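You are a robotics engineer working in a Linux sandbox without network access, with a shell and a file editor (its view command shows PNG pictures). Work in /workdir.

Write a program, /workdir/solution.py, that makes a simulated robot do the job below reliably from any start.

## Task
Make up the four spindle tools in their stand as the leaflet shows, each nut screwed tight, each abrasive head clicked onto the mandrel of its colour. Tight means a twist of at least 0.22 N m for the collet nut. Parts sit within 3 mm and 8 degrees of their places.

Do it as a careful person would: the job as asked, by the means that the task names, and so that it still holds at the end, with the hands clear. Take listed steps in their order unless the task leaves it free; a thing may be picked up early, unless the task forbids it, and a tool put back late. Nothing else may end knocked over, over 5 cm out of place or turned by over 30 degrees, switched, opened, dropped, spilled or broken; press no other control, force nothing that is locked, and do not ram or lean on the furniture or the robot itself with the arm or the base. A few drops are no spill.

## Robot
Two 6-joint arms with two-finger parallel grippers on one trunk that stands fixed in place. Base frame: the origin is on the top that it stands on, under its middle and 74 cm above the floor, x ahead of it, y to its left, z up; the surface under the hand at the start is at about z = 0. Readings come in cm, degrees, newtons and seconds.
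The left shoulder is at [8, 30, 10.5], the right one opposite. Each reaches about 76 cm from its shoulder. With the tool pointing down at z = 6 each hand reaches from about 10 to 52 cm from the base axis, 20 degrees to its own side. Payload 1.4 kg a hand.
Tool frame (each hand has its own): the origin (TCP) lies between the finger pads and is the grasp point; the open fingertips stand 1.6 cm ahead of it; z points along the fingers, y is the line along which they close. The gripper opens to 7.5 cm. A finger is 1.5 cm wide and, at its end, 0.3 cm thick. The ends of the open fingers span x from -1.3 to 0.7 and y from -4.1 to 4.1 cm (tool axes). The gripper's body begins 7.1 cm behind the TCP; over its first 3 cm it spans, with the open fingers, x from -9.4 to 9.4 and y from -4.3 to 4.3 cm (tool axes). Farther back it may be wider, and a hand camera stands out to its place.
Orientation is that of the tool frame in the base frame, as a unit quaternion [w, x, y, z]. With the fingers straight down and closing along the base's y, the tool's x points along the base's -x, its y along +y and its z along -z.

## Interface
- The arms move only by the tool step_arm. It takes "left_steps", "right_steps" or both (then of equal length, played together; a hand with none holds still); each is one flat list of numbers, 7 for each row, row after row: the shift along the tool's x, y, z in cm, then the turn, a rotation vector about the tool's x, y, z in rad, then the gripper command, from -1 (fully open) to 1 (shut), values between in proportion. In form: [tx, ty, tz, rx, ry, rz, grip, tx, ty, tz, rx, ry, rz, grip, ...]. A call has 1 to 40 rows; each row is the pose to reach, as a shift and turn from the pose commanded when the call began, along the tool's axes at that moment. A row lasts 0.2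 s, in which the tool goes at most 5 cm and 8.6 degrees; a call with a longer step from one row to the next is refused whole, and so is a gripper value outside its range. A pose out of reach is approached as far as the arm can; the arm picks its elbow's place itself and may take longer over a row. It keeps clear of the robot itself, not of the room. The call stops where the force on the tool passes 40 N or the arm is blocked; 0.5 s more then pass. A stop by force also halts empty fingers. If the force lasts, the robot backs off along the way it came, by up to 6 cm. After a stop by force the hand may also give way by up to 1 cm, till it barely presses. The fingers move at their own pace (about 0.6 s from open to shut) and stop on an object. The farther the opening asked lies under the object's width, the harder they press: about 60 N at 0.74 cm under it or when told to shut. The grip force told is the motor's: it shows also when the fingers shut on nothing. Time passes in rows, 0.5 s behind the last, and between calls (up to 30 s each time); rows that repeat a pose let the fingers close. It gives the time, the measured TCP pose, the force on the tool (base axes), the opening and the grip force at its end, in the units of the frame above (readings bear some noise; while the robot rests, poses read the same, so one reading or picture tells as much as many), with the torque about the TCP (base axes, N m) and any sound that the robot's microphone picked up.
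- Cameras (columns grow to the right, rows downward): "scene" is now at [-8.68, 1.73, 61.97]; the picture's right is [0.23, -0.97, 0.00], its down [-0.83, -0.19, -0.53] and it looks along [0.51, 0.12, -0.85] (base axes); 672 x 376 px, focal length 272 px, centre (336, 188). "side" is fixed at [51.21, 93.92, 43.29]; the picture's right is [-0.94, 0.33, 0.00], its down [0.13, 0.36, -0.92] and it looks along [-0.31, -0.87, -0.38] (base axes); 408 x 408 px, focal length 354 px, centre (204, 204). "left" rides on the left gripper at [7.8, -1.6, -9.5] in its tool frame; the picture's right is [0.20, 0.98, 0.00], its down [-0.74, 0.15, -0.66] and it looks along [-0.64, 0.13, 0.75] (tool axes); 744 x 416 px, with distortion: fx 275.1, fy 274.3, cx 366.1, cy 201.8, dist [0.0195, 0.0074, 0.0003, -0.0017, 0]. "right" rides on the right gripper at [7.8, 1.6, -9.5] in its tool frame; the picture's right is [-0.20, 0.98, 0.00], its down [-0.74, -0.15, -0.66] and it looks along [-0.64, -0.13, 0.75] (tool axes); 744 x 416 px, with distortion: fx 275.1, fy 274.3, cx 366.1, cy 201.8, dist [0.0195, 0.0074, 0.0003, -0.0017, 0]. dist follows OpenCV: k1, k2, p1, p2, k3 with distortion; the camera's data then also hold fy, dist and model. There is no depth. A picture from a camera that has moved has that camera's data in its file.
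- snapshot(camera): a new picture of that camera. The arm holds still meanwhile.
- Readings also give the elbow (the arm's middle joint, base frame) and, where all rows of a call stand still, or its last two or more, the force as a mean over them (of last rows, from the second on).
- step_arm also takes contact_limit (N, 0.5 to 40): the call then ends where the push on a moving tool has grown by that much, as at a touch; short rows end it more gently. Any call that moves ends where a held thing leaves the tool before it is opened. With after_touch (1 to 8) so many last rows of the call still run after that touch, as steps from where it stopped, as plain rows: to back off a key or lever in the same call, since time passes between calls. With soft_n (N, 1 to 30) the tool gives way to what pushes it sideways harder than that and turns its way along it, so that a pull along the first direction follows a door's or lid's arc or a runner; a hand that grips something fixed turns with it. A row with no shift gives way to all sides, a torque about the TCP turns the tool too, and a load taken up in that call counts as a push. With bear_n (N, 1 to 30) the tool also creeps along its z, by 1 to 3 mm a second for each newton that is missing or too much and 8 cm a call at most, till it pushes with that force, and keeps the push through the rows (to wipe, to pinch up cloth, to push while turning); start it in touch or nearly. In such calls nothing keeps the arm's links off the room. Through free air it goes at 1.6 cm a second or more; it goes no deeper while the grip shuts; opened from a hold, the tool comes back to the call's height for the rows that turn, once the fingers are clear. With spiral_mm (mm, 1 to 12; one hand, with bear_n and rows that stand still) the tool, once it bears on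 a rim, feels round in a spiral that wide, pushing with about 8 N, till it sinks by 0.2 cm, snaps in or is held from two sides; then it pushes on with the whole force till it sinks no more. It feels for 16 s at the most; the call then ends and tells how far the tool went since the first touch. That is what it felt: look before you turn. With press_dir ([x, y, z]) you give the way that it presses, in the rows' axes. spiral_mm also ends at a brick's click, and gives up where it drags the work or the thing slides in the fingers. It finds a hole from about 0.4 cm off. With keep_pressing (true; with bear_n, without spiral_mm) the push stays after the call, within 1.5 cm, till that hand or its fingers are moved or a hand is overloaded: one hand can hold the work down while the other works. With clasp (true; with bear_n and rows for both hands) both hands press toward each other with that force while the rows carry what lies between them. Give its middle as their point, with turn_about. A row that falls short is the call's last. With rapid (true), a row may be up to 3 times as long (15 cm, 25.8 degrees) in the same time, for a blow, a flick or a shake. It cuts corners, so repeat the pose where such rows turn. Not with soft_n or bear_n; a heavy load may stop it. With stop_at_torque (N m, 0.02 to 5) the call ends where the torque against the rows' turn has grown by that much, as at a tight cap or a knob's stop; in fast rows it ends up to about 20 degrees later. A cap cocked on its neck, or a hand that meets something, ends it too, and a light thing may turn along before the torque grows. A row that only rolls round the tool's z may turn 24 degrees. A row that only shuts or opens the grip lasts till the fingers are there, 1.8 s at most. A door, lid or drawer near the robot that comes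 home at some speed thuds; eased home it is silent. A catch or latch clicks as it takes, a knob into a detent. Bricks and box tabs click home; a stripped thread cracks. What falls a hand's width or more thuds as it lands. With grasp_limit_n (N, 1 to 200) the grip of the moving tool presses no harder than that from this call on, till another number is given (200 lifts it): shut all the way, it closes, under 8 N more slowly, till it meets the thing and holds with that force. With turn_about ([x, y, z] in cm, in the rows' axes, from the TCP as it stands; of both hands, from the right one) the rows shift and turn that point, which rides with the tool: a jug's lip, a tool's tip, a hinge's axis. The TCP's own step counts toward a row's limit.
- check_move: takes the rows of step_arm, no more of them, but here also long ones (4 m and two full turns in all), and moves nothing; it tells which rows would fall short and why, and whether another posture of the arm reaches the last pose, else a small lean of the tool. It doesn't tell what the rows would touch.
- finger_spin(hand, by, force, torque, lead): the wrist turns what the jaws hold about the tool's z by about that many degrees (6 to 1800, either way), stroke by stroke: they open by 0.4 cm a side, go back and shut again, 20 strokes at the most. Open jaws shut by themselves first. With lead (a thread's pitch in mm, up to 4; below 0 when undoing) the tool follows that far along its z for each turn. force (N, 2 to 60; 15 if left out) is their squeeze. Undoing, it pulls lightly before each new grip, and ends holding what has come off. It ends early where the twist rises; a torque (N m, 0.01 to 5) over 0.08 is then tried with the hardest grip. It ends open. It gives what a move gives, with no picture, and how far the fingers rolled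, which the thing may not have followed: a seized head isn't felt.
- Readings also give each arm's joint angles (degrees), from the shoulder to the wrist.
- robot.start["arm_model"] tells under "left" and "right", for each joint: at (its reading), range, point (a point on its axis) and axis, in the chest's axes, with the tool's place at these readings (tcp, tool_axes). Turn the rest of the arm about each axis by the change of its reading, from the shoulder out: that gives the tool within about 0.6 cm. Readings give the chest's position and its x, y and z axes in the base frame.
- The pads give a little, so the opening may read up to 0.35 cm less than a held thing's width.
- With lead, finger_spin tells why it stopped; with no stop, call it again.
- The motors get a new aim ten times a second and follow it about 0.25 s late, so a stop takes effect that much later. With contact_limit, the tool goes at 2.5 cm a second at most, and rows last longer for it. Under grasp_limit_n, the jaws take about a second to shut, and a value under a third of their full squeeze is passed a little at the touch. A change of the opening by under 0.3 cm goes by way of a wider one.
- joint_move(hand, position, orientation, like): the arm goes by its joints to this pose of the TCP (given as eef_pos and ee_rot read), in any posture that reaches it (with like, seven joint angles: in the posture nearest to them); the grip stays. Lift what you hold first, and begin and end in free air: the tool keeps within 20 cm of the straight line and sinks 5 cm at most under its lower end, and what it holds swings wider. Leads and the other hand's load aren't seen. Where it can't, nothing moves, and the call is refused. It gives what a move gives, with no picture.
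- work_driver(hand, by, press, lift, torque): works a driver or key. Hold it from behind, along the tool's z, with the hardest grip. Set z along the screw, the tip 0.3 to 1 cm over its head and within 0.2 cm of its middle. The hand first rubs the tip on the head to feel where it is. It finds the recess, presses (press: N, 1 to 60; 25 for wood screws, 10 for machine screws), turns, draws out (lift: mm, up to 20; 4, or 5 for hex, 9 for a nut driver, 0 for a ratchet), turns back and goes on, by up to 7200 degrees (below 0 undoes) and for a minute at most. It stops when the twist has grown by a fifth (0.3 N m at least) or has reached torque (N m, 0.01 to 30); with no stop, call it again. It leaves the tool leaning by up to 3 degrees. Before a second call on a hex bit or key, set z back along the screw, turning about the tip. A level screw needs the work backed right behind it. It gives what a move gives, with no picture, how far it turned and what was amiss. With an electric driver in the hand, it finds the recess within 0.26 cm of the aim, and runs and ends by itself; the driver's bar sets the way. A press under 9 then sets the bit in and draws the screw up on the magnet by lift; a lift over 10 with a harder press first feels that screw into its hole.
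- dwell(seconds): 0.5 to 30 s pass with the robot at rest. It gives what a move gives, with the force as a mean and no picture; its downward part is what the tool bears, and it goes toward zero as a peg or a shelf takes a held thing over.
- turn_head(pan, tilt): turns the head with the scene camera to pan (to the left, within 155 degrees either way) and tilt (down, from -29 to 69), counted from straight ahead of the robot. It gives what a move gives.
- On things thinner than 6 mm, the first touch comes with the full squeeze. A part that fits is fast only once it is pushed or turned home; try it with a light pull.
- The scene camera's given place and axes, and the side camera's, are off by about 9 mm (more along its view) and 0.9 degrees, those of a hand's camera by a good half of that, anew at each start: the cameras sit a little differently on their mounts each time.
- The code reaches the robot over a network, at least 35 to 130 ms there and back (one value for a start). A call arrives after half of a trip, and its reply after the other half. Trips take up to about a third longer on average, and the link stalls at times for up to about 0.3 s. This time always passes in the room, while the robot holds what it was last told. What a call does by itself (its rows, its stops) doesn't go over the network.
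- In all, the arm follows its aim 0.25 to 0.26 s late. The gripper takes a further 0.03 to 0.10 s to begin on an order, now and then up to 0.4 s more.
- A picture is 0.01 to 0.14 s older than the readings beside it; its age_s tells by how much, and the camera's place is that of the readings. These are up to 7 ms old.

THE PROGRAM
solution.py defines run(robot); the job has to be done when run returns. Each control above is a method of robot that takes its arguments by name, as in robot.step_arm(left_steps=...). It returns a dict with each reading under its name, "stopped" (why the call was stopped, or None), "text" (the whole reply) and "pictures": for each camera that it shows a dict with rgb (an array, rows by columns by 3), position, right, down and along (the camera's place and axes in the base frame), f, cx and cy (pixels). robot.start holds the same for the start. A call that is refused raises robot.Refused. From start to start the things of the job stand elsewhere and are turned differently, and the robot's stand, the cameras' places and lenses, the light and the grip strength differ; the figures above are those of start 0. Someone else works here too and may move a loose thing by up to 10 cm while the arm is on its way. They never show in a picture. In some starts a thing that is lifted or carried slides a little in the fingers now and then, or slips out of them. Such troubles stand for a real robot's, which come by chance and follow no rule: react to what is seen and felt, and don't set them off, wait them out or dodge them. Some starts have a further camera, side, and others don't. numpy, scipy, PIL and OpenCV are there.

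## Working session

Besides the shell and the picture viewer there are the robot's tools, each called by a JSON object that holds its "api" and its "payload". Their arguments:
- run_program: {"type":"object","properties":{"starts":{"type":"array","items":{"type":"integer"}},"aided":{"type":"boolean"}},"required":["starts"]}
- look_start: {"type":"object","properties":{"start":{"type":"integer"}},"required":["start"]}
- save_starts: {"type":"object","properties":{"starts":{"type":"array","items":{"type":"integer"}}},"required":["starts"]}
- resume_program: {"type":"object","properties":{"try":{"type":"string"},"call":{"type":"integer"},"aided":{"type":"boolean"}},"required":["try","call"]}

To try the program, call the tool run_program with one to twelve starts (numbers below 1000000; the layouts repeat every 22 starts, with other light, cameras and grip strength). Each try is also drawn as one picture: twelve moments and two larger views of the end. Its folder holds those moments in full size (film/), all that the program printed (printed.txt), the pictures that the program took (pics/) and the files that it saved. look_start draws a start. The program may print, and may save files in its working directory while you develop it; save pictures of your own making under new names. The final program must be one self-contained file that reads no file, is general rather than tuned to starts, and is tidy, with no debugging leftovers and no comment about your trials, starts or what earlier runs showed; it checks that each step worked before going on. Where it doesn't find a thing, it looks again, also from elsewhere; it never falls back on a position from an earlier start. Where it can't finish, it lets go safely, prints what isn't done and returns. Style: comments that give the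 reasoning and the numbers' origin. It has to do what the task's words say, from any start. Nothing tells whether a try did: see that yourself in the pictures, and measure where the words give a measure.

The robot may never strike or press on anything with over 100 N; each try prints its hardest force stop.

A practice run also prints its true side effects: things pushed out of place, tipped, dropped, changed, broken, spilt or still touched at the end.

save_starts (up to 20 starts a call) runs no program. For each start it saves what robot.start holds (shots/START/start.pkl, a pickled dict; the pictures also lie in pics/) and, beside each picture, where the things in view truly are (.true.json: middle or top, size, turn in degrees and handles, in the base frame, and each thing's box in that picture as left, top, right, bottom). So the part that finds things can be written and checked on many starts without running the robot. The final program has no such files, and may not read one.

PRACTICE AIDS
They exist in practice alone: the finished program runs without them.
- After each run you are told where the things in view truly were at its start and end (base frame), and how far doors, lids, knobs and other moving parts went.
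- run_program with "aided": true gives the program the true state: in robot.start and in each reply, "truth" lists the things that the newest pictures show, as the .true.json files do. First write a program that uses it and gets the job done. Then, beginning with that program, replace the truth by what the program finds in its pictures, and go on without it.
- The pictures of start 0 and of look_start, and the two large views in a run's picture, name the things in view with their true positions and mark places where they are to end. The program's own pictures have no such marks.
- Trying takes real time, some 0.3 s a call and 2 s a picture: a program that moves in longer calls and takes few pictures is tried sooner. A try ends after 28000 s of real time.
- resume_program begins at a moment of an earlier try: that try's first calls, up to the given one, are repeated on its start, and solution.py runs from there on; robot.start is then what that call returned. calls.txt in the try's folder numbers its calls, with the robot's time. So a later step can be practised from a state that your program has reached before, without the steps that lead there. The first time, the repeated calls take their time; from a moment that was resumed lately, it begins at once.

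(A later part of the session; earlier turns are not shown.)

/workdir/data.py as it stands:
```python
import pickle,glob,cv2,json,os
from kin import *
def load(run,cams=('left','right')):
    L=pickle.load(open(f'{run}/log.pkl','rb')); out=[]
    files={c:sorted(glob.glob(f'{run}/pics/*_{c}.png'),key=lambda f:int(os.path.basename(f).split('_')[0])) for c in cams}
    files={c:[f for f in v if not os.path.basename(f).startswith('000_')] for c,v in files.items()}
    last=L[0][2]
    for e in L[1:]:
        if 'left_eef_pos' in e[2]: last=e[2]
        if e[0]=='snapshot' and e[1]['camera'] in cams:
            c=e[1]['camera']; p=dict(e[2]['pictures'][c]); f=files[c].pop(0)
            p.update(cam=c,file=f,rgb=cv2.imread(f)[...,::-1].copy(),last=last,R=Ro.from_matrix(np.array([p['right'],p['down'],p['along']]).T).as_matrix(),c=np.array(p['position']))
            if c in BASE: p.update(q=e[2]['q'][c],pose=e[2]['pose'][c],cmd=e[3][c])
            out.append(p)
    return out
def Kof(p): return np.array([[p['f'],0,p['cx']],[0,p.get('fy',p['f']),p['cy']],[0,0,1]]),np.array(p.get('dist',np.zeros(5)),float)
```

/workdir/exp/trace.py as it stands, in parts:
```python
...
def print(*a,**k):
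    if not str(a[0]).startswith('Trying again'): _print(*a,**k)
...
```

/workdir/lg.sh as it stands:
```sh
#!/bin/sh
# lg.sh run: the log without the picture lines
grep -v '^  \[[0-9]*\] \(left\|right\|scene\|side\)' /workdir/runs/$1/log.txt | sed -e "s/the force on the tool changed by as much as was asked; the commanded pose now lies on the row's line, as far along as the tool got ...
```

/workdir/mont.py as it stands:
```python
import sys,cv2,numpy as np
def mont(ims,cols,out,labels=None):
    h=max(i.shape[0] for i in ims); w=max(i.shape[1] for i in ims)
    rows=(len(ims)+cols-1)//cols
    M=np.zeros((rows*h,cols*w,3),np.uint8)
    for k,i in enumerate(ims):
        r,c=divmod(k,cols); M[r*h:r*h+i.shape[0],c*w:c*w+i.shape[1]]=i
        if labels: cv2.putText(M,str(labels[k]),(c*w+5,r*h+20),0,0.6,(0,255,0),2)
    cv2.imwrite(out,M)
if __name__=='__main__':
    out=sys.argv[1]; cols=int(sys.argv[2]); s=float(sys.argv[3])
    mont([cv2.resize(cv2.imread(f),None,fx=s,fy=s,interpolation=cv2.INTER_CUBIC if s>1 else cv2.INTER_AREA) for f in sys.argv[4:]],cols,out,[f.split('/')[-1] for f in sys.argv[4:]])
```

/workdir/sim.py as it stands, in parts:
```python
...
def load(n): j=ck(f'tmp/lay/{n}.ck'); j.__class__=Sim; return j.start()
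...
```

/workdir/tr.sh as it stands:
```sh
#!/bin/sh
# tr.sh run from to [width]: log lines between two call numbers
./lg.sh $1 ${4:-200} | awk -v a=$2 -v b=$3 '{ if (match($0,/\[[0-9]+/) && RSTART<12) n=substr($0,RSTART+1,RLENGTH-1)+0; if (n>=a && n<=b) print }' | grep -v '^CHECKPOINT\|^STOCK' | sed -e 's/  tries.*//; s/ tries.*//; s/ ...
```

View /workdir/tmp/m.png

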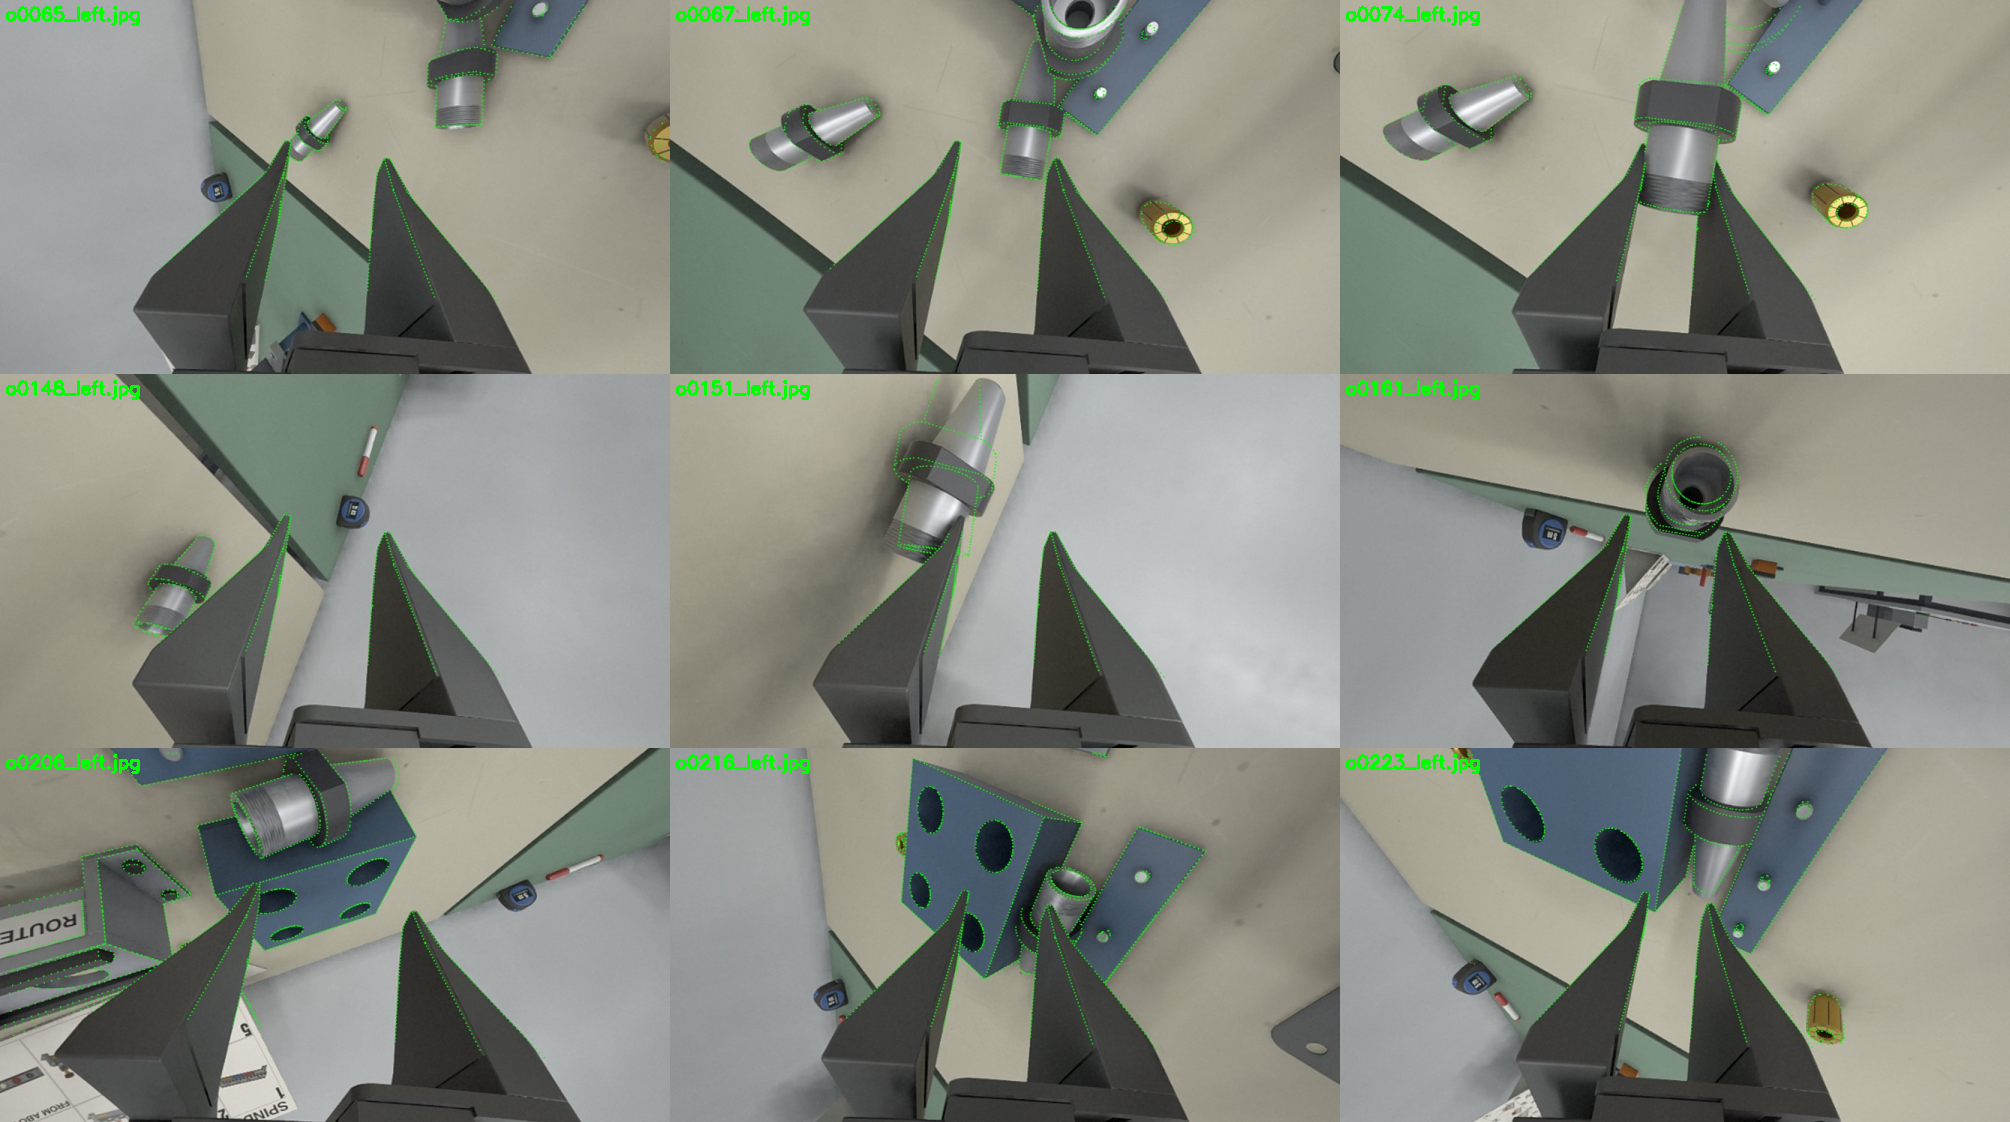

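```bash
cd /workdir; grep -h "heard" runs/02[1389]_*/log.txt | grep -o "heard[^']*" | sort | uniq -c; for d in runs/02[1389]_*; do grep -A1 'slipped out' $d/log.txt | grep LOSE | sed "s|^|$d |" | cut -c1-120; done; echo; for d in runs/02[89]_*; do echo $d $(grep -c 'took' $d/log.txt) picks $(grep -c 'left the tool' $d/log.txt) left $(grep -c 'LOSE' $d/log.txt) lose; done
```

```text
     68 heard: snap
      1 heard: thud
runs/023_start0 [938 t2306] LOSE collet (41.61,25.86,3.11) t0.3 y21.7
runs/023_start10 [209 t486] LOSE chuck (29.70,13.44,12.63) t4.6 y13.6
runs/023_start2 [144 t305] LOSE chuck (25.48,-17.83,3.12) t0.5 y151.4
runs/023_start5 [171 t349] LOSE chuck (24.53,-24.86,8.97) t16.0 y134.3
runs/028_start0 [78 t182] LOSE chuck (32.80,48.53,10.73) t12.3 y101.6
runs/028_start5 [75 t196] LOSE chuck (39.53,34.27,11.10) t45.9 y59.6
runs/029_start23 [365 t683] LOSE nut (14.79,-49.66,3.19) t0.2 y-73.3
runs/029_start23 [473 t892] LOSE nut (30.20,-68.31,12.42) t10.8 y-102.6
runs/029_start27 [595 t1150] LOSE nut (7.16,-53.41,0.87) t0.6 y103.3
runs/029_start31 [139 t304] LOSE chuck (35.94,56.75,11.72) t66.9 y170.6

runs/028_start0 21 picks 1 left 3 lose
runs/028_start16 21 picks 0 left 4 lose
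runs/028_start18 20 picks 0 left 2 lose
runs/028_start19 21 picks 0 left 0 lose
runs/028_start3 14 picks 0 left 4 lose
runs/028_start5 15 picks 1 left 2 lose
runs/028_start7 20 picks 0 left 0 lose
runs/028_start9 16 picks 0 left 5 lose
runs/029_start23 24 picks 2 left 2 lose
runs/029_start25 20 picks 0 left 0 lose
runs/029_start27 20 picks 1 left 2 lose
runs/029_start31 22 picks 1 left 3 lose
runs/029_start32 20 picks 0 left 1 lose
runs/029_start33 19 picks 0 left 1 lose
runs/029_start34 22 picks 0 left 0 lose
runs/029_start36 21 picks 0 left 0 lose
```

```bash
cd /workdir; for d in runs/029_*; do echo $d; grep 'INSERT' $d/log.txt | grep False | cut -c1-170; grep 'SEATED' $d/log.txt | grep False | cut -c1-170;  grep ' see ' $d/log.txt | awk '{for(i=1;i<=NF;i++) if($i=="share" && ($(i+1)=="None" || $(i+1)<0.65)) print}' | cut -c1-170; grep -c UNFIT $d/log.txt; done
```

```text
runs/029_start23
[85 t204] INSERT chuck False (32.29,-15.64,5.96) t2.8 y-0.4 seat (33.00,-16.67,1.35) t0.0 y-0.3 w3.12 F[-4.6, 7.2, -7.8] T[-0.01, -0.01, -0.03]
[203 t384] see collet (32.96,-23.85,8.80) t0.5 y0.4 share 0.59  tries [0.52]
[229 t454] see collet (34.77,-7.88,1.15) t90.5 y-64.0 share None  tries [0.5  0.55 0.5 ]
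[234 t485] see collet (34.77,-7.88,1.15) t90.5 y-64.0 share None  tries [0. 0. 0.]
[241 t492] see collet H (-0.87,-1.75,2.28) t113.1 y-21.8 share 0.51 -> (34.94,-7.48,4.11) t91.5 y-64.6 tries [0.27 0.5  0.54]
[243 t503] see collet H (-0.77,-1.74,2.18) t112.4 y-22.4 share 0.51 -> (37.59,-0.30,9.92) t90.7 y-89.4 tries [0.45]
[270 t543] see collet (32.99,-31.00,8.66) t0.1 y100.7 share 0.6  tries [0.59]
0
runs/029_start25
0
runs/029_start27
0
runs/029_start31
[151 t328] see chuck (41.21,71.36,0.66) t72.8 y161.6 share 0.32  tries [0.26 0.3  0.27]
[231 t538] see chuck H (-2.11,0.28,2.43) t112.0 y93.1 share 0.27 -> (33.53,36.26,11.22) t90.4 y31.5 tries [0.23]
0
runs/029_start32
[84 t209] INSERT chuck False (35.65,22.85,2.49) t5.5 y-1.2 seat (34.70,23.75,1.35) t0.0 y-0.4 w3.04 F[0.7, -0.2, 5.1] T[-0.11, 0.18, 0.02]
[179 t346] see collet (52.40,48.44,0.05) t9.8 y46.6 share 0.58  tries [0.   0.48]
[205 t379] see collet (40.25,24.06,0.00) t0.0 y2.4 share None  tries [0. 0.]
[212 t387] see collet H (0.55,-0.00,3.79) t167.8 y-179.8 share None -> (39.96,24.19,3.04) t0.5 y2.4 tries [0. 0. 0. 0.]
[234 t422] see collet (14.61,35.03,0.00) t0.0 y28.6 share None  tries [0. 0.]
[241 t428] see collet H (-0.07,-0.00,2.67) t171.1 y-143.3 share None -> (14.39,35.15,3.28) t7.1 y28.9 tries [0.8  0.81]
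0
runs/029_start33
[161 t368] see collet (27.37,12.06,-0.00) t0.0 y-10.0 share 0.01  tries [0.01 0.01]
[331 t671] see nut (40.89,-15.28,-0.00) t0.2 y-37.1 share None  tries [0. 0.]
0
runs/029_start34
0
runs/029_start36
[779 t1517] see disc pad H (1.75,0.00,2.88) t139.6 y-37.3 share 0.58 -> (22.24,5.42,2.86) t6.2 y-150.3 tries [0.49 0.51 0.58]
[781 t1530] see disc pad H (1.74,0.00,2.88) t139.6 y-37.3 share 0.43 -> (13.24,-8.27,3.55) t0.4 y100.9 tries [0.42]
0
```

```bash
cd /workdir; ./tr.sh 029_start23 62 100 200; echo; ./tr.sh 029_start32 62 100 200; sed -n 1,30p runs/029_start32/log.txt | cut -c1-200
```

```text
[67 t147] stock taken; missing {}
[67 t147] survey cpu 65
[67 t147] leg chuck (37.79,21.06,0.00) t0.0 y103.5 left lean40 cost 1.6 
[69 t182] see chuck (37.83,21.17,-0.00) t0.0 y103.9 share 0.87
[71 t184] see chuck (37.82,21.16,0.00) t0.1 y103.6 share 0.89
[76 t191] took (5.26,-0.00,6.76) t139.9 y105.4 w3.12 F[0.1, -0.2, 0.1] T[-0.03, -0.02, -0.05]
[78 t192] see chuck H (5.21,0.00,6.71) t140.7 y105.5 share 0.92 -> (36.97,21.18,2.79) t1.4 y103.3
[80 t198] see chuck H (5.26,0.00,6.68) t140.3 y105.5 share 0.83 -> (33.50,-15.40,7.63) t2.5 y0.7
[84 t202] see chuck H (5.29,0.01,6.68) t139.9 y105.4 share 0.82 -> (32.89,-16.72,6.64) t0.3 y-0.5
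  [85] step_arm {'contact_limit': 9} stopped in row 2 (left hand): TOUCH ["stopped in row 2 (left hand): TOUCH"]
[85 t204] INSERT chuck False (32.29,-15.64,5.96) t2.8 y-0.4 seat (33.00,-16.67,1.35) t0.0 y-0.3 w3.12 F[-4.6, 7.2, -7.8] T[-0.01, -0.01, -0.03]
[89 t206] see chuck H (5.32,0.01,6.67) t139.6 y105.4 share 0.81 -> (32.91,-16.65,6.62) t0.5 y-0.4
[90 t209] INSERT chuck True (33.08,-16.63,1.40) t0.2 y-0.3 seat (33.00,-16.67,1.35) t0.0 y-0.3 w3.12 F[4.1, -4.9, 0.2] T[0.25, 0.04, 0.0]
[93 t212] see chuck (33.00,-16.66,1.43) t0.2 y-0.5 share 0.87
[93 t212] SEATED chuck True [-0.    0.01  0.08] tilt 0.2
[93 t212] leg chuck (51.29,3.77,0.00) t0.0 y-51.7 right lean44 cost 1.8 
[97 t229] see chuck (51.33,3.85,0.00) t0.1 y-19.8 share 0.88
[97 t229] leg chuck (51.33,3.85,0.00) t0.1 y-19.8 right lean40 cost 1.5 
[99 t233] see chuck (51.38,3.63,0.00) t0.1 y-20.1 share 0.93

[66 t133] stock taken; missing {}
[66 t133] survey cpu 59
[66 t133] leg chuck (28.75,54.56,0.00) t0.0 y121.1 left lean24 cost 1.1 
[68 t166] see chuck (28.69,54.70,-0.00) t0.0 y121.7 share 0.88
[70 t169] see chuck (28.64,54.71,-0.00) t0.1 y121.4 share 0.93
[75 t176] took (3.30,0.00,8.07) t155.9 y137.4 w3.15 F[3.7, 3.2, 0.2] T[0.01, 0.06, -0.03]
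[77 t177] see chuck H (3.25,0.00,7.96) t156.2 y137.3 share 0.9 -> (28.44,54.36,2.89) t0.8 y121.5
[79 t185] see chuck H (3.28,0.00,7.97) t156.0 y137.3 share 0.88 -> (34.06,24.51,7.39) t1.7 y-0.1
[82 t188] see chuck H (3.27,0.01,7.96) t156.2 y137.4 share 0.92 -> (34.64,23.78,6.67) t0.1 y-0.5
  [83] step_arm {'contact_limit': 9} stopped in row 11 (left hand): TOUCH ["stopped in row 11 (left hand): TOUCH"]
[83 t192] press from (35.30,23.22,2.57) t1.5 y-0.4 w3.04 F[-4.9, 0.6, 0.6] T[-0.02, -0.1, -0.01]
  [84] step_arm {'bear_n': 8, 'press_dir': [0.42633242556605994, 0.005260635741372989, 0.9045512636786025], 'spiral_mm': 3} None ['the left tool went since the first touch: [-0.04, -0.01, -0.05]']
[84 t209] pressed (8, 3) (35.65,22.85,2.49) t5.5 y-1.2 w3.04 F[0.7, -0.2, 5.1] T[-0.11, 0.18, 0.02]
[84 t209] INSERT chuck False (35.65,22.85,2.49) t5.5 y-1.2 seat (34.70,23.75,1.35) t0.0 y-0.4 w3.04 F[0.7, -0.2, 5.1] T[-0.11, 0.18, 0.02]
[89 t213] see chuck H (3.97,0.02,8.96) t158.7 y135.8 share 0.9 -> (34.50,23.91,5.50) t2.6 y2.3
[92 t216] see chuck H (3.95,0.02,8.96) t158.8 y135.7 share 0.89 -> (34.73,23.81,6.74) t0.3 y-0.3
  [93] step_arm {'contact_limit': 9} stopped in row 12 (left hand): TOUCH ["stopped in row 12 (left hand): TOUCH"]
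[93 t220] INSERT chuck True (34.68,23.66,1.35) t0.3 y-0.6 seat (34.70,23.75,1.35) t0.0 y-0.4 w3.04 F[-0.3, 0.4, 1.0] T[-0.02, 0.11, -0.02]
[96 t223] see chuck (34.73,23.68,1.37) t0.4 y0.3 share 0.94
[96 t223] SEATED chuck True [ 0.04 -0.08  0.02] tilt 0.4
[96 t223] leg chuck (27.70,22.24,-0.00) t0.0 y67.8 left lean24 cost 1.2 
[98 t228] see chuck (27.71,22.25,-0.00) t0.1 y58.8 share 0.94
[98 t228] leg chuck (27.71,22.25,-0.00) t0.1 y58.8 left lean24 cost 1.1 
[100 t231] see chuck (27.71,22.25,0.00) t0.0 y58.9 share 0.87
  [6] scene  0.29/0.66 sta592:0.94 blo122:0.99
  [8] scene  0.56/0.85 sta586:0.77 blo121:0.41
  [10] left  2.30/2.94 sta1245:0.77 blo324:0.99 finH146:0.68 finH137:0.73
  [12] left  0.07/0.47 sta990:0.76 blo236:0.96 finH146:0.90 finH140:0.98
  [14] scene  0.04/0.02 sta591:0.71 blo36:0.17
  [17] left  0.37/1.04 sta857:0.70 blo318:0.98
  [19] left  0.22/0.51 sta659:0.80 blo279:0.97
  [21] left  0.06/0.26 sta688:0.86 blo337:1.00
  [23] left  0.02/0.18 sta228:0.89 blo277:0.97
  [25] left  0.02/0.25 sta812:0.93 blo224:1.00
  [27] left  0.04/0.23 
  [29] left  0.08/0.28 sta831:0.90 blo125:0.97
  [31] left  0.08/0.23 
  [33] left  0.03/0.21 sta840:0.87 blo268:1.00
  [35] left  0.07/0.23 
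  [38] right  1.40/2.79 sta997:0.91 blo245:1.00 finH124:0.95 finH134:0.99
  [40] right  0.13/0.42 sta1131:0.75 blo195:0.93 finH124:0.98 finH132:0.79
  [42] scene  0.04/0.02 sta587:0.63
  [44] right  0.05/0.17 
  [46] right  0.00/0.00 
  [48] right  0.00/0.00 
  [50] right  0.00/0.00 
  [52] right  0.10/0.28 sta123:0.58
  [54] right  0.01/0.06 
  [57] right  0.00/0.00 
  [59] right  0.13/0.64 sta516:0.52
  [61] right  0.03/0.16 
  [63] right  0.14/0.52 sta413:0.98 blo27:1.00
  [66] side  0.53/0.63 sta421:0.90 blo146:0.95
CHECKPOINT survey call 66 t=133 cpu=7
```

```bash
cd /workdir; ./tr.sh 029_start32 176 250 200; R=runs/029_start32; python mont.py tmp/m.png 3 0.6 $R/o0179_*.jpg $R/o0203_*.jpg $R/o0205_*.jpg $R/o0212_*.jpg $R/o0234_*.jpg $R/o0241_*.jpg
```

```text
[177 t344] see collet (54.91,45.01,0.00) t0.1 y47.4 share 0.9
[179 t346] see collet (52.40,48.44,0.05) t9.8 y46.6 share 0.58
[179 t346] leg collet (52.40,48.44,0.05) t9.8 y46.6 left lean20 cost 1.6 
[181 t348] see collet (51.26,50.53,0.11) t0.4 y47.2 share 0.88
[181 t348] leg collet (51.26,50.53,0.11) t0.4 y47.2 left lean20 cost 1.6 
[183 t350] see collet (51.25,50.64,0.11) t0.4 y47.2 share 0.84
[188 t356] took (0.83,-0.00,3.69) t159.8 y158.7 w2.28 F[3.2, 2.1, 0.8] T[-0.02, 0.05, -0.02]
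[190 t357] see collet H (0.89,0.00,3.68) t159.8 y158.7 share 0.95 -> (51.21,50.42,3.16) t0.7 y47.1
[192 t362] see collet H (0.92,0.00,3.66) t159.5 y158.7 share 0.96 -> (34.47,16.50,12.60) t0.4 y-0.2
[196 t366] see collet H (0.94,0.00,3.64) t159.4 y158.7 share 0.97 -> (34.74,16.52,11.62) t0.2 y-0.1
[197 t368] press from (34.61,16.66,9.27) t0.2 y-0.2 w2.28 F[1.2, -1.7, 2.6] T[0.03, 0.04, 0.05]
[198 t371] pressed (8, None) (34.61,16.62,9.12) t0.2 y-0.3 w2.28 F[-4.3, 1.9, 6.4] T[0.05, -0.03, 0.04]
[198 t371] INSERT collet True (34.61,16.62,9.12) t0.2 y-0.3 seat (34.67,16.52,8.81) t0.0 y0.0 w2.28 F[-4.3, 1.9, 6.4] T[0.05, -0.03, 0.04]
[201 t374] see collet (34.65,16.55,8.81) t0.2 y-0.3 share 0.89
[201 t374] SEATED collet True [-0.02  0.03  0.  ] tilt 0.2
[201 t374] leg collet (14.70,34.87,0.00) t0.0 y28.6 left lean-136 cost inf 
[201 t374] leg collet (40.24,24.11,0.00) t0.0 y2.4 left lean12 cost 2.2 
[203 t378] see collet (40.25,24.07,0.00) t0.0 y2.4 share 1.0
[205 t379] see collet (40.25,24.06,0.00) t0.0 y2.4 share None
[210 t385] took (0.55,-0.00,3.79) t167.8 y-179.8 w2.2 F[-2.9, 1.0, 0.4] T[-0.03, -0.03, 0.02]
[212 t387] see collet H (0.55,-0.00,3.79) t167.8 y-179.8 share None -> (39.96,24.19,3.04) t0.5 y2.4
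[214 t391] see collet H (0.52,-0.00,3.72) t167.3 y-179.8 share 0.95 -> (34.63,2.11,12.66) t0.5 y-49.8
[217 t394] see collet H (0.55,-0.00,3.67) t167.3 y-179.8 share 0.95 -> (34.38,2.07,11.68) t0.1 y-50.0
[221 t397] see collet H (0.57,0.00,3.65) t167.4 y-179.8 share 0.94 -> (34.61,2.08,11.78) t0.3 y-50.0
[225 t400] see collet H (0.58,0.00,3.62) t167.4 y-179.8 share 0.97 -> (34.45,2.25,11.57) t0.2 y-50.0
[226 t402] INSERT collet True (34.37,2.14,9.26) t0.0 y-50.2 seat (34.52,2.13,8.84) t0.0 y0.0 w2.2 F[4.5, -4.4, 6.6] T[0.08, 0.11, 0.01]
[229 t405] see collet (34.50,2.12,8.90) t0.4 y-50.2 share 0.85
[229 t405] SEATED collet True [-0.02 -0.02  0.06] tilt 0.4
[229 t405] leg collet (14.70,34.87,0.00) t0.0 y28.6 left lean-136 cost inf 
[229 t405] leg collet (14.70,34.87,0.00) t0.0 y28.6 left lean-10 cost 13.0 ASKEW 7 w2.6
[231 t418] see collet (14.61,35.02,0.00) t0.0 y28.6 share 0.94
[234 t422] see collet (14.61,35.03,0.00) t0.0 y28.6 share None
[239 t427] took (-0.03,-0.00,2.73) t170.5 y-143.2 w2.2 F[0.9, 0.4, -0.1] T[0.01, -0.01, 0.0]
[241 t428] see collet H (-0.07,-0.00,2.67) t171.1 y-143.3 share None -> (14.39,35.15,3.28) t7.1 y28.9
[243 t441] SET DOWN (15.00,1.00,0.00) t0.0 y-10.0
[244 t441] see collet H (0.05,-0.00,2.49) t170.3 y-143.2 share 0.94 -> (14.76,1.00,3.40) t1.0 y-10.2
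  [246] step_arm {'contact_limit': 9} stopped in row 4 (left hand): TOUCH ["stopped in row 4 (left hand): TOUCH"]
[248 t448] leg collet (15.00,1.00,0.00) t0.0 y-10.1 left lean20 cost 1.5 
[250 t453] see collet (15.02,0.97,0.00) t0.0 y-10.1 share 0.87
```

View /workdir/tmp/m.png

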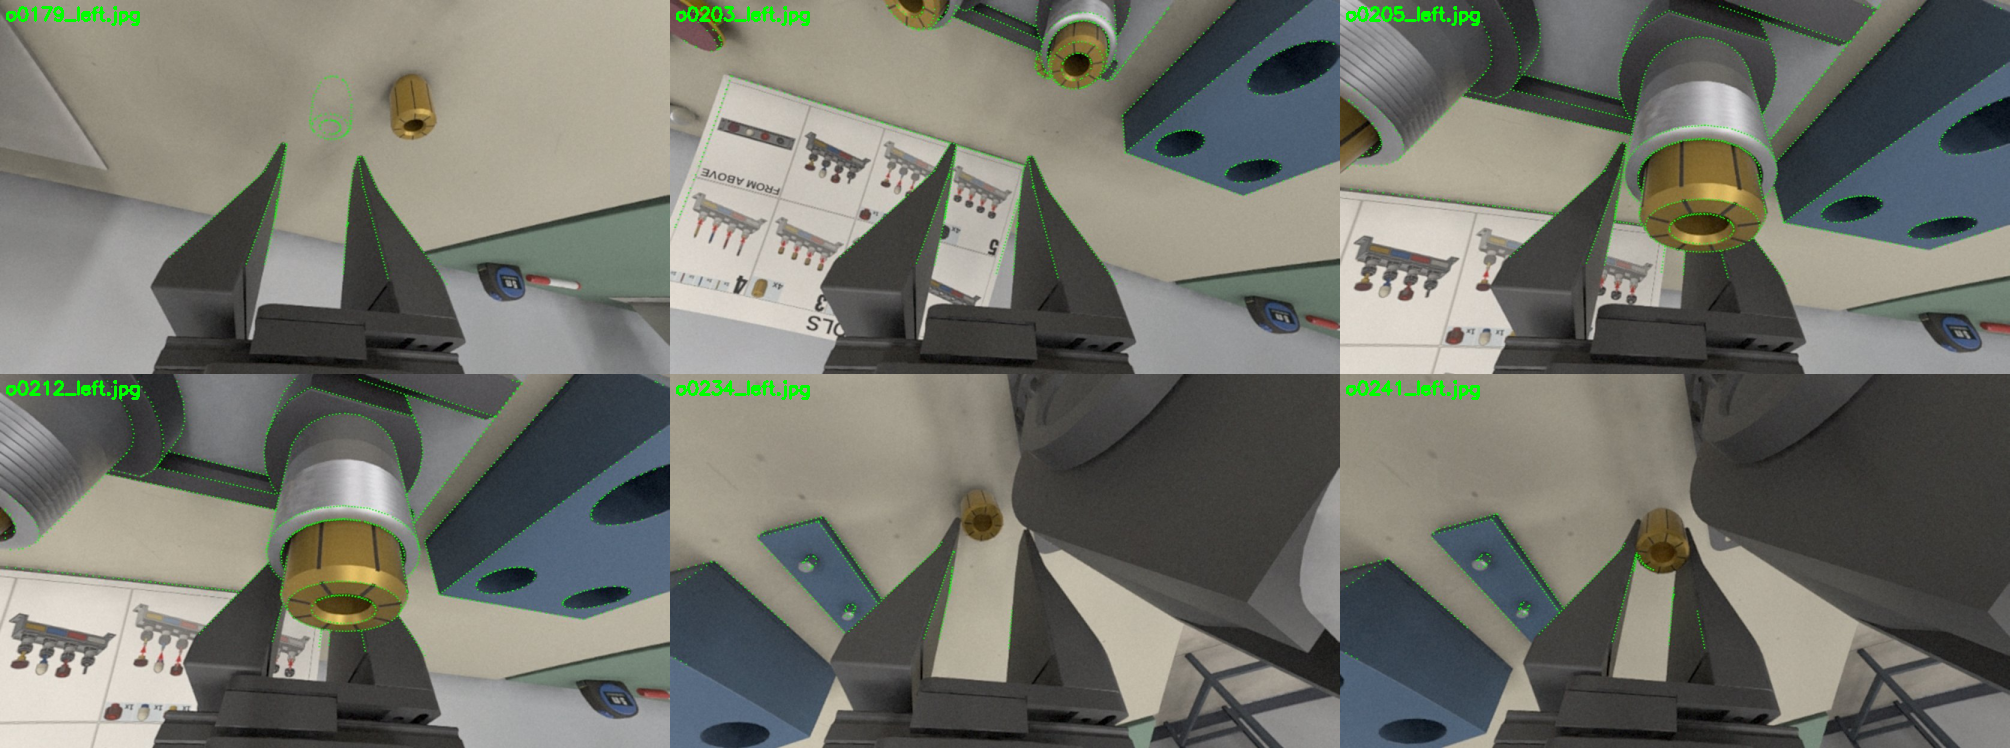

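```bash
cd /workdir; grep -n '^  \[\(179\|181\|205\|212\|234\|241\)\]' runs/029_start32/log.txt | cut -c1-250; grep -n '^  \[\(229\|234\|241\)\]' runs/029_start23/log.txt | cut -c1-250; grep -n '^  \[\(331\)\]' runs/029_start33/log.txt | cut -c1-250; python - <<'E'
import pickle
for run,ns in (('029_start23',range(80,92)),('029_start32',range(80,86))):
    c=pickle.load(open(f'/workdir/runs/{run}/calls.pkl','rb'))
    for n in ns:
        name,k,r=c[n-1]
        if name=='step_arm': print(run,n,len(k['left_steps'])//7,[round(x,2) for x in k['left_steps'][-7:]],r['left_eef_pos'],r['left_contact_force'],r['left_joint angles'],(r['stopped'] or '')[:30])
E
```

```text
141:  [179] left  0.02/0.12 finH159:0.97 finH148:0.77
144:  [181] left  0.01/0.05 finH158:0.97 finH146:0.76
167:  [205] left  0.08/0.20 sta284:0.89 blo294:1.00 lea61:0.80 chu158:0.94 chu437:0.92 col222:0.92 finH155:0.98 finH36:0.94
170:  [212] left  0.12/0.22 sta294:0.87 blo316:1.00 lea56:0.61 chu138:0.94 chu458:0.96 col222:0.93 finH45:1.00 finH30:0.90
189:  [234] left  0.05/0.17 blo38:0.92 sho162:0.86 finH118:0.97
192:  [241] left  0.02/0.14 blo42:0.93 sho172:0.85 finH87:1.00 finH39:0.74
178:  [229] left  0.18/0.36 sta400:0.73 blo332:0.92 lea209:0.28 chu86:0.86 chu32:0.88 chu26:0.85 chu43:0.93 fla29:0.86 nut37:0.95 nut30:0.87 finH168:0.93 finH151:0.70
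181:  [234] right  0.07/0.25 sta559:0.93 blo227:1.00 sho186:0.69 chu244:0.97 finH129:0.88 finH136:0.95
184:  [241] right  0.06/0.14 sta576:0.95 blo223:1.00 sho212:0.82 chu180:0.92 finH136:0.93 finH94:1.00
290:  [331] right  0.10/0.34 sta175:0.82 lea63:0.84 chu178:0.88 chu220:0.96 nut40:0.93 finH125:0.85 finH143:0.98
029_start23 81 2 [-0.05, -0.73, 1.15, 0.02, -0.04, 0.0, 1.0] [33.47, -16.78, 14.91] [-0.5, 0.7, -5.1] [57.9, 36.7, 0.0, 56.6, 48.1, 80.7, -14.9] 
029_start23 82 1 [-0.48, -0.02, -0.27, -0.0, -0.02, -0.0, 1.0] [33.43, -16.98, 15.48] [6.4, -8.6, -0.8] [58.0, 36.0, 0.0, 56.8, 47.3, 80.4, -14.5] 
029_start23 83 1 [0.03, 0.04, 0.06, -0.0, 0.0, -0.0, 1.0] [33.43, -17.06, 15.49] [-4.7, 7.2, -9.7] [58.1, 36.0, 0.0, 56.8, 47.1, 80.6, -14.5] 
029_start23 85 11 [3.58, -0.18, 4.09, -0.0, -0.0, -0.0, 1.0] [33.0, -16.3, 14.78] [-4.6, 7.2, -7.8] [58.1, 36.1, 0.0, 57.2, 49.3, 80.7, -14.5] stopped in row 2 (left hand): 
029_start23 86 1 [-0.64, 0.04, -0.82, 0.0, 0.0, -0.0, 1.0] [33.07, -16.43, 15.79] [-7.5, 11.3, -11.0] [58.0, 36.9, 0.0, 53.7, 51.7, 80.7, -14.5] 
029_start23 87 1 [-0.33, 0.28, 0.59, -0.01, -0.04, 0.01, 1.0] [33.43, -16.81, 15.13] [8.8, -12.5, 0.2] [57.9, 36.2, 0.0, 57.0, 47.6, 80.7, -14.5] 
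029_start23 88 1 [-0.4, 0.05, -0.21, -0.0, -0.02, 0.0, 1.0] [33.49, -16.94, 15.48] [5.9, -8.9, -1.5] [58.0, 35.8, 0.0, 57.3, 46.9, 80.8, -14.5] 
029_start23 90 11 [3.54, -0.21, 4.1, -0.0, -0.01, -0.0, 1.0] [33.61, -16.92, 10.26] [4.1, -4.9, 0.2] [57.8, 34.5, 0.0, 71.4, 33.8, 80.7, -14.4] 
029_start23 91 2 [-0.0, -0.0, -0.0, 0.0, -0.0, -0.0, -0.23] [34.07, -17.82, 11.08] [4.3, -6.0, 2.2] [58.0, 34.1, 0.0, 71.8, 30.6, 80.8, -14.4] 
029_start32 80 1 [-0.41, -0.04, 0.92, 0.01, -0.03, -0.0, 1.0] [33.07, 23.22, 15.33] [-0.6, -0.2, -2.1] [11.2, -10.3, 0.0, 108.1, 60.1, 77.9, -29.0] 
029_start32 81 1 [-0.09, 0.05, 0.02, -0.0, -0.01, -0.0, 1.0] [33.14, 23.16, 15.32] [0.2, -0.1, -4.7] [11.3, -10.3, 0.0, 108.2, 59.8, 78.0, -28.9] 
029_start32 83 11 [2.29, -0.08, 4.97, -0.0, -0.0, -0.0, 1.0] [33.66, 22.78, 11.23] [-4.9, 0.6, 0.6] [11.2, -10.4, 0.0, 117.8, 48.9, 77.0, -28.5] stopped in row 11 (left hand):
029_start32 84 3 [0.0, 0.0, -0.0, -0.0, -0.0, 0.0, 1.0] [33.52, 22.77, 11.16] [0.7, -0.2, 5.1] [10.1, -13.9, 0.0, 121.9, 44.9, 74.7, -29.7] 
029_start32 85 4 [-2.29, 0.1, -3.87, 0.0, 0.0, -0.0, 1.0] [32.61, 23.56, 14.79] [-2.6, 0.8, -8.9] [10.2, -13.0, 0.0, 111.8, 57.7, 76.7, -30.4] 
```

```bash
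cd /workdir; export OMP_NUM_THREADS=1; ls runs/*/survey_*.ck | wc -l; ls runs/02[6789]*/survey_*.ck | tr '\n' ' '; cat dbg.py | head -30; cat sv2.py | head -30; ls tmp/lay
```

```text
40
runs/026_start11/survey_68.ck runs/026_start12/survey_68.ck runs/026_start13/survey_64.ck runs/026_start14/survey_68.ck runs/026_start6/survey_66.ck runs/026_start7/survey_67.ck runs/026_start9/survey_66.ck runs/027_start15/survey_67.ck runs/027_start16/survey_65.ck runs/027_start17/survey_65.ck runs/027_start18/survey_60.ck runs/027_start19/survey_65.ck runs/027_start20/survey_67.ck runs/027_start21/survey_67.ck runs/028_start0/survey_66.ck runs/028_start16/survey_68.ck runs/028_start18/survey_63.ck runs/028_start19/survey_67.ck runs/028_start3/survey_64.ck runs/028_start5/survey_64.ck runs/028_start7/survey_66.ck runs/028_start9/survey_67.ck runs/029_start23/survey_67.ck runs/029_start25/survey_70.ck runs/029_start27/survey_65.ck runs/029_start31/survey_63.ck runs/029_start32/survey_66.ck runs/029_start33/survey_68.ck runs/029_start34/survey_61.ck runs/029_start36/survey_68.ck import pickle,glob,json,os,time,sys
from lib import *
from mont import mont
import data
np.set_printoptions(precision=2,suppress=True,linewidth=170)
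def mkview(w,p):
    for a in w.arms.values(): a.read(p['last'])
    v=w.view(p['cam'],p); v.file=os.path.basename(p['file']); return v
def draw(w,v,s=1.,scene=None,gamma=.75):
    scene=scene or w.stage(v); I=cv2.resize((255*(v.rgb[...,::-1]/255.)**gamma).astype(np.uint8),None,fx=s,fy=s,interpolation=cv2.INTER_CUBIC)
    o=v.outline(scene,[k for k,(b,_) in enumerate(scene) if b.kind!='robot'],4/s)
    if o is not None:
        for k in np.unique(o.index):
            for u in v.project(carry(scene[k][1],o.local[o.index==k])): cv2.circle(I,tuple(int(a) for a in ((u+.5)*s-.5)*16),9,(0,255,0),-1,cv2.LINE_AA,4)
    m=(v.cast(v.lattice(4),scene).material==MATERIAL.robot).reshape(-1,len(np.arange(2,v.size[0],4)))
    m=cv2.resize(m.astype(np.uint8),I.shape[1::-1],interpolation=cv2.INTER_NEAREST)>0; I[m,2]=np.minimum(I[m,2].astype(int)+50,255)
    return I
def pstr(T): return f"({T[0,3]:.2f},{T[1,3]:.2f},{T[2,3]:.2f}) t{tilt_of(T)/DEG:.1f} y{np.arctan2(T[1,0],T[0,0])/DEG:.1f}"
NAME={'collet chuck':'chuck','spring collet':'collet','collet nut':'nut'}
def truth(s): return [(NAME.get(t['name'],t['name']),np.array(t['centre']),t) for t in json.load(open(f'shots/{s%22}/pics/000_scene.true.json'))['things']]
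"""second half of the survey on saved views (tmp/sv_RUN.ck) -> tmp/st_RUN.ck"""
from resurvey import *
_p=Search.parts
def parts(s,kind,*a,**k):
    t=time.process_time(); F=_p(s,kind,*a,**k)
    print('  ',kind,f'{time.process_time()-t:.0f}s',' | '.join(f"({f.body.pose[0,3]:.0f},{f.body.pose[1,3]:.0f},{f.body.pose[2,3]:.1f}) t{tilt_of(f.body.pose)/DEG:.0f} g{f.gain:.0f} m{f.merit:.1f} s{f.share:.2f}" for f in F[:NEEDED[kind]+1])) if kind in os.environ.get("K",kind) else 0; return F
Search.parts=parts
for run in sys.argv[1:]:
    job=ck(f'tmp/sv_{run}.ck') if os.path.exists(f'tmp/sv_{run}.ck') else ck(glob.glob(f'runs/{run}/survey_*.ck')[0]); print(run); job.find_fixtures(); job.find_parts()
    print('  MISSING',job.missing(),[k for k in LANDMARKS+('leaflet',) if not job.all(k)]); job.views=[]; save(job,f'tmp/st_{run}.ck')
0.ck
1.ck
10.ck
11.ck
12.ck
13.ck
14.ck
15.ck
16.ck
17.ck
18.ck
19.ck
2.ck
20.ck
21.ck
3.ck
4.ck
5.ck
6.ck
7.ck
8.ck
9.ck
```

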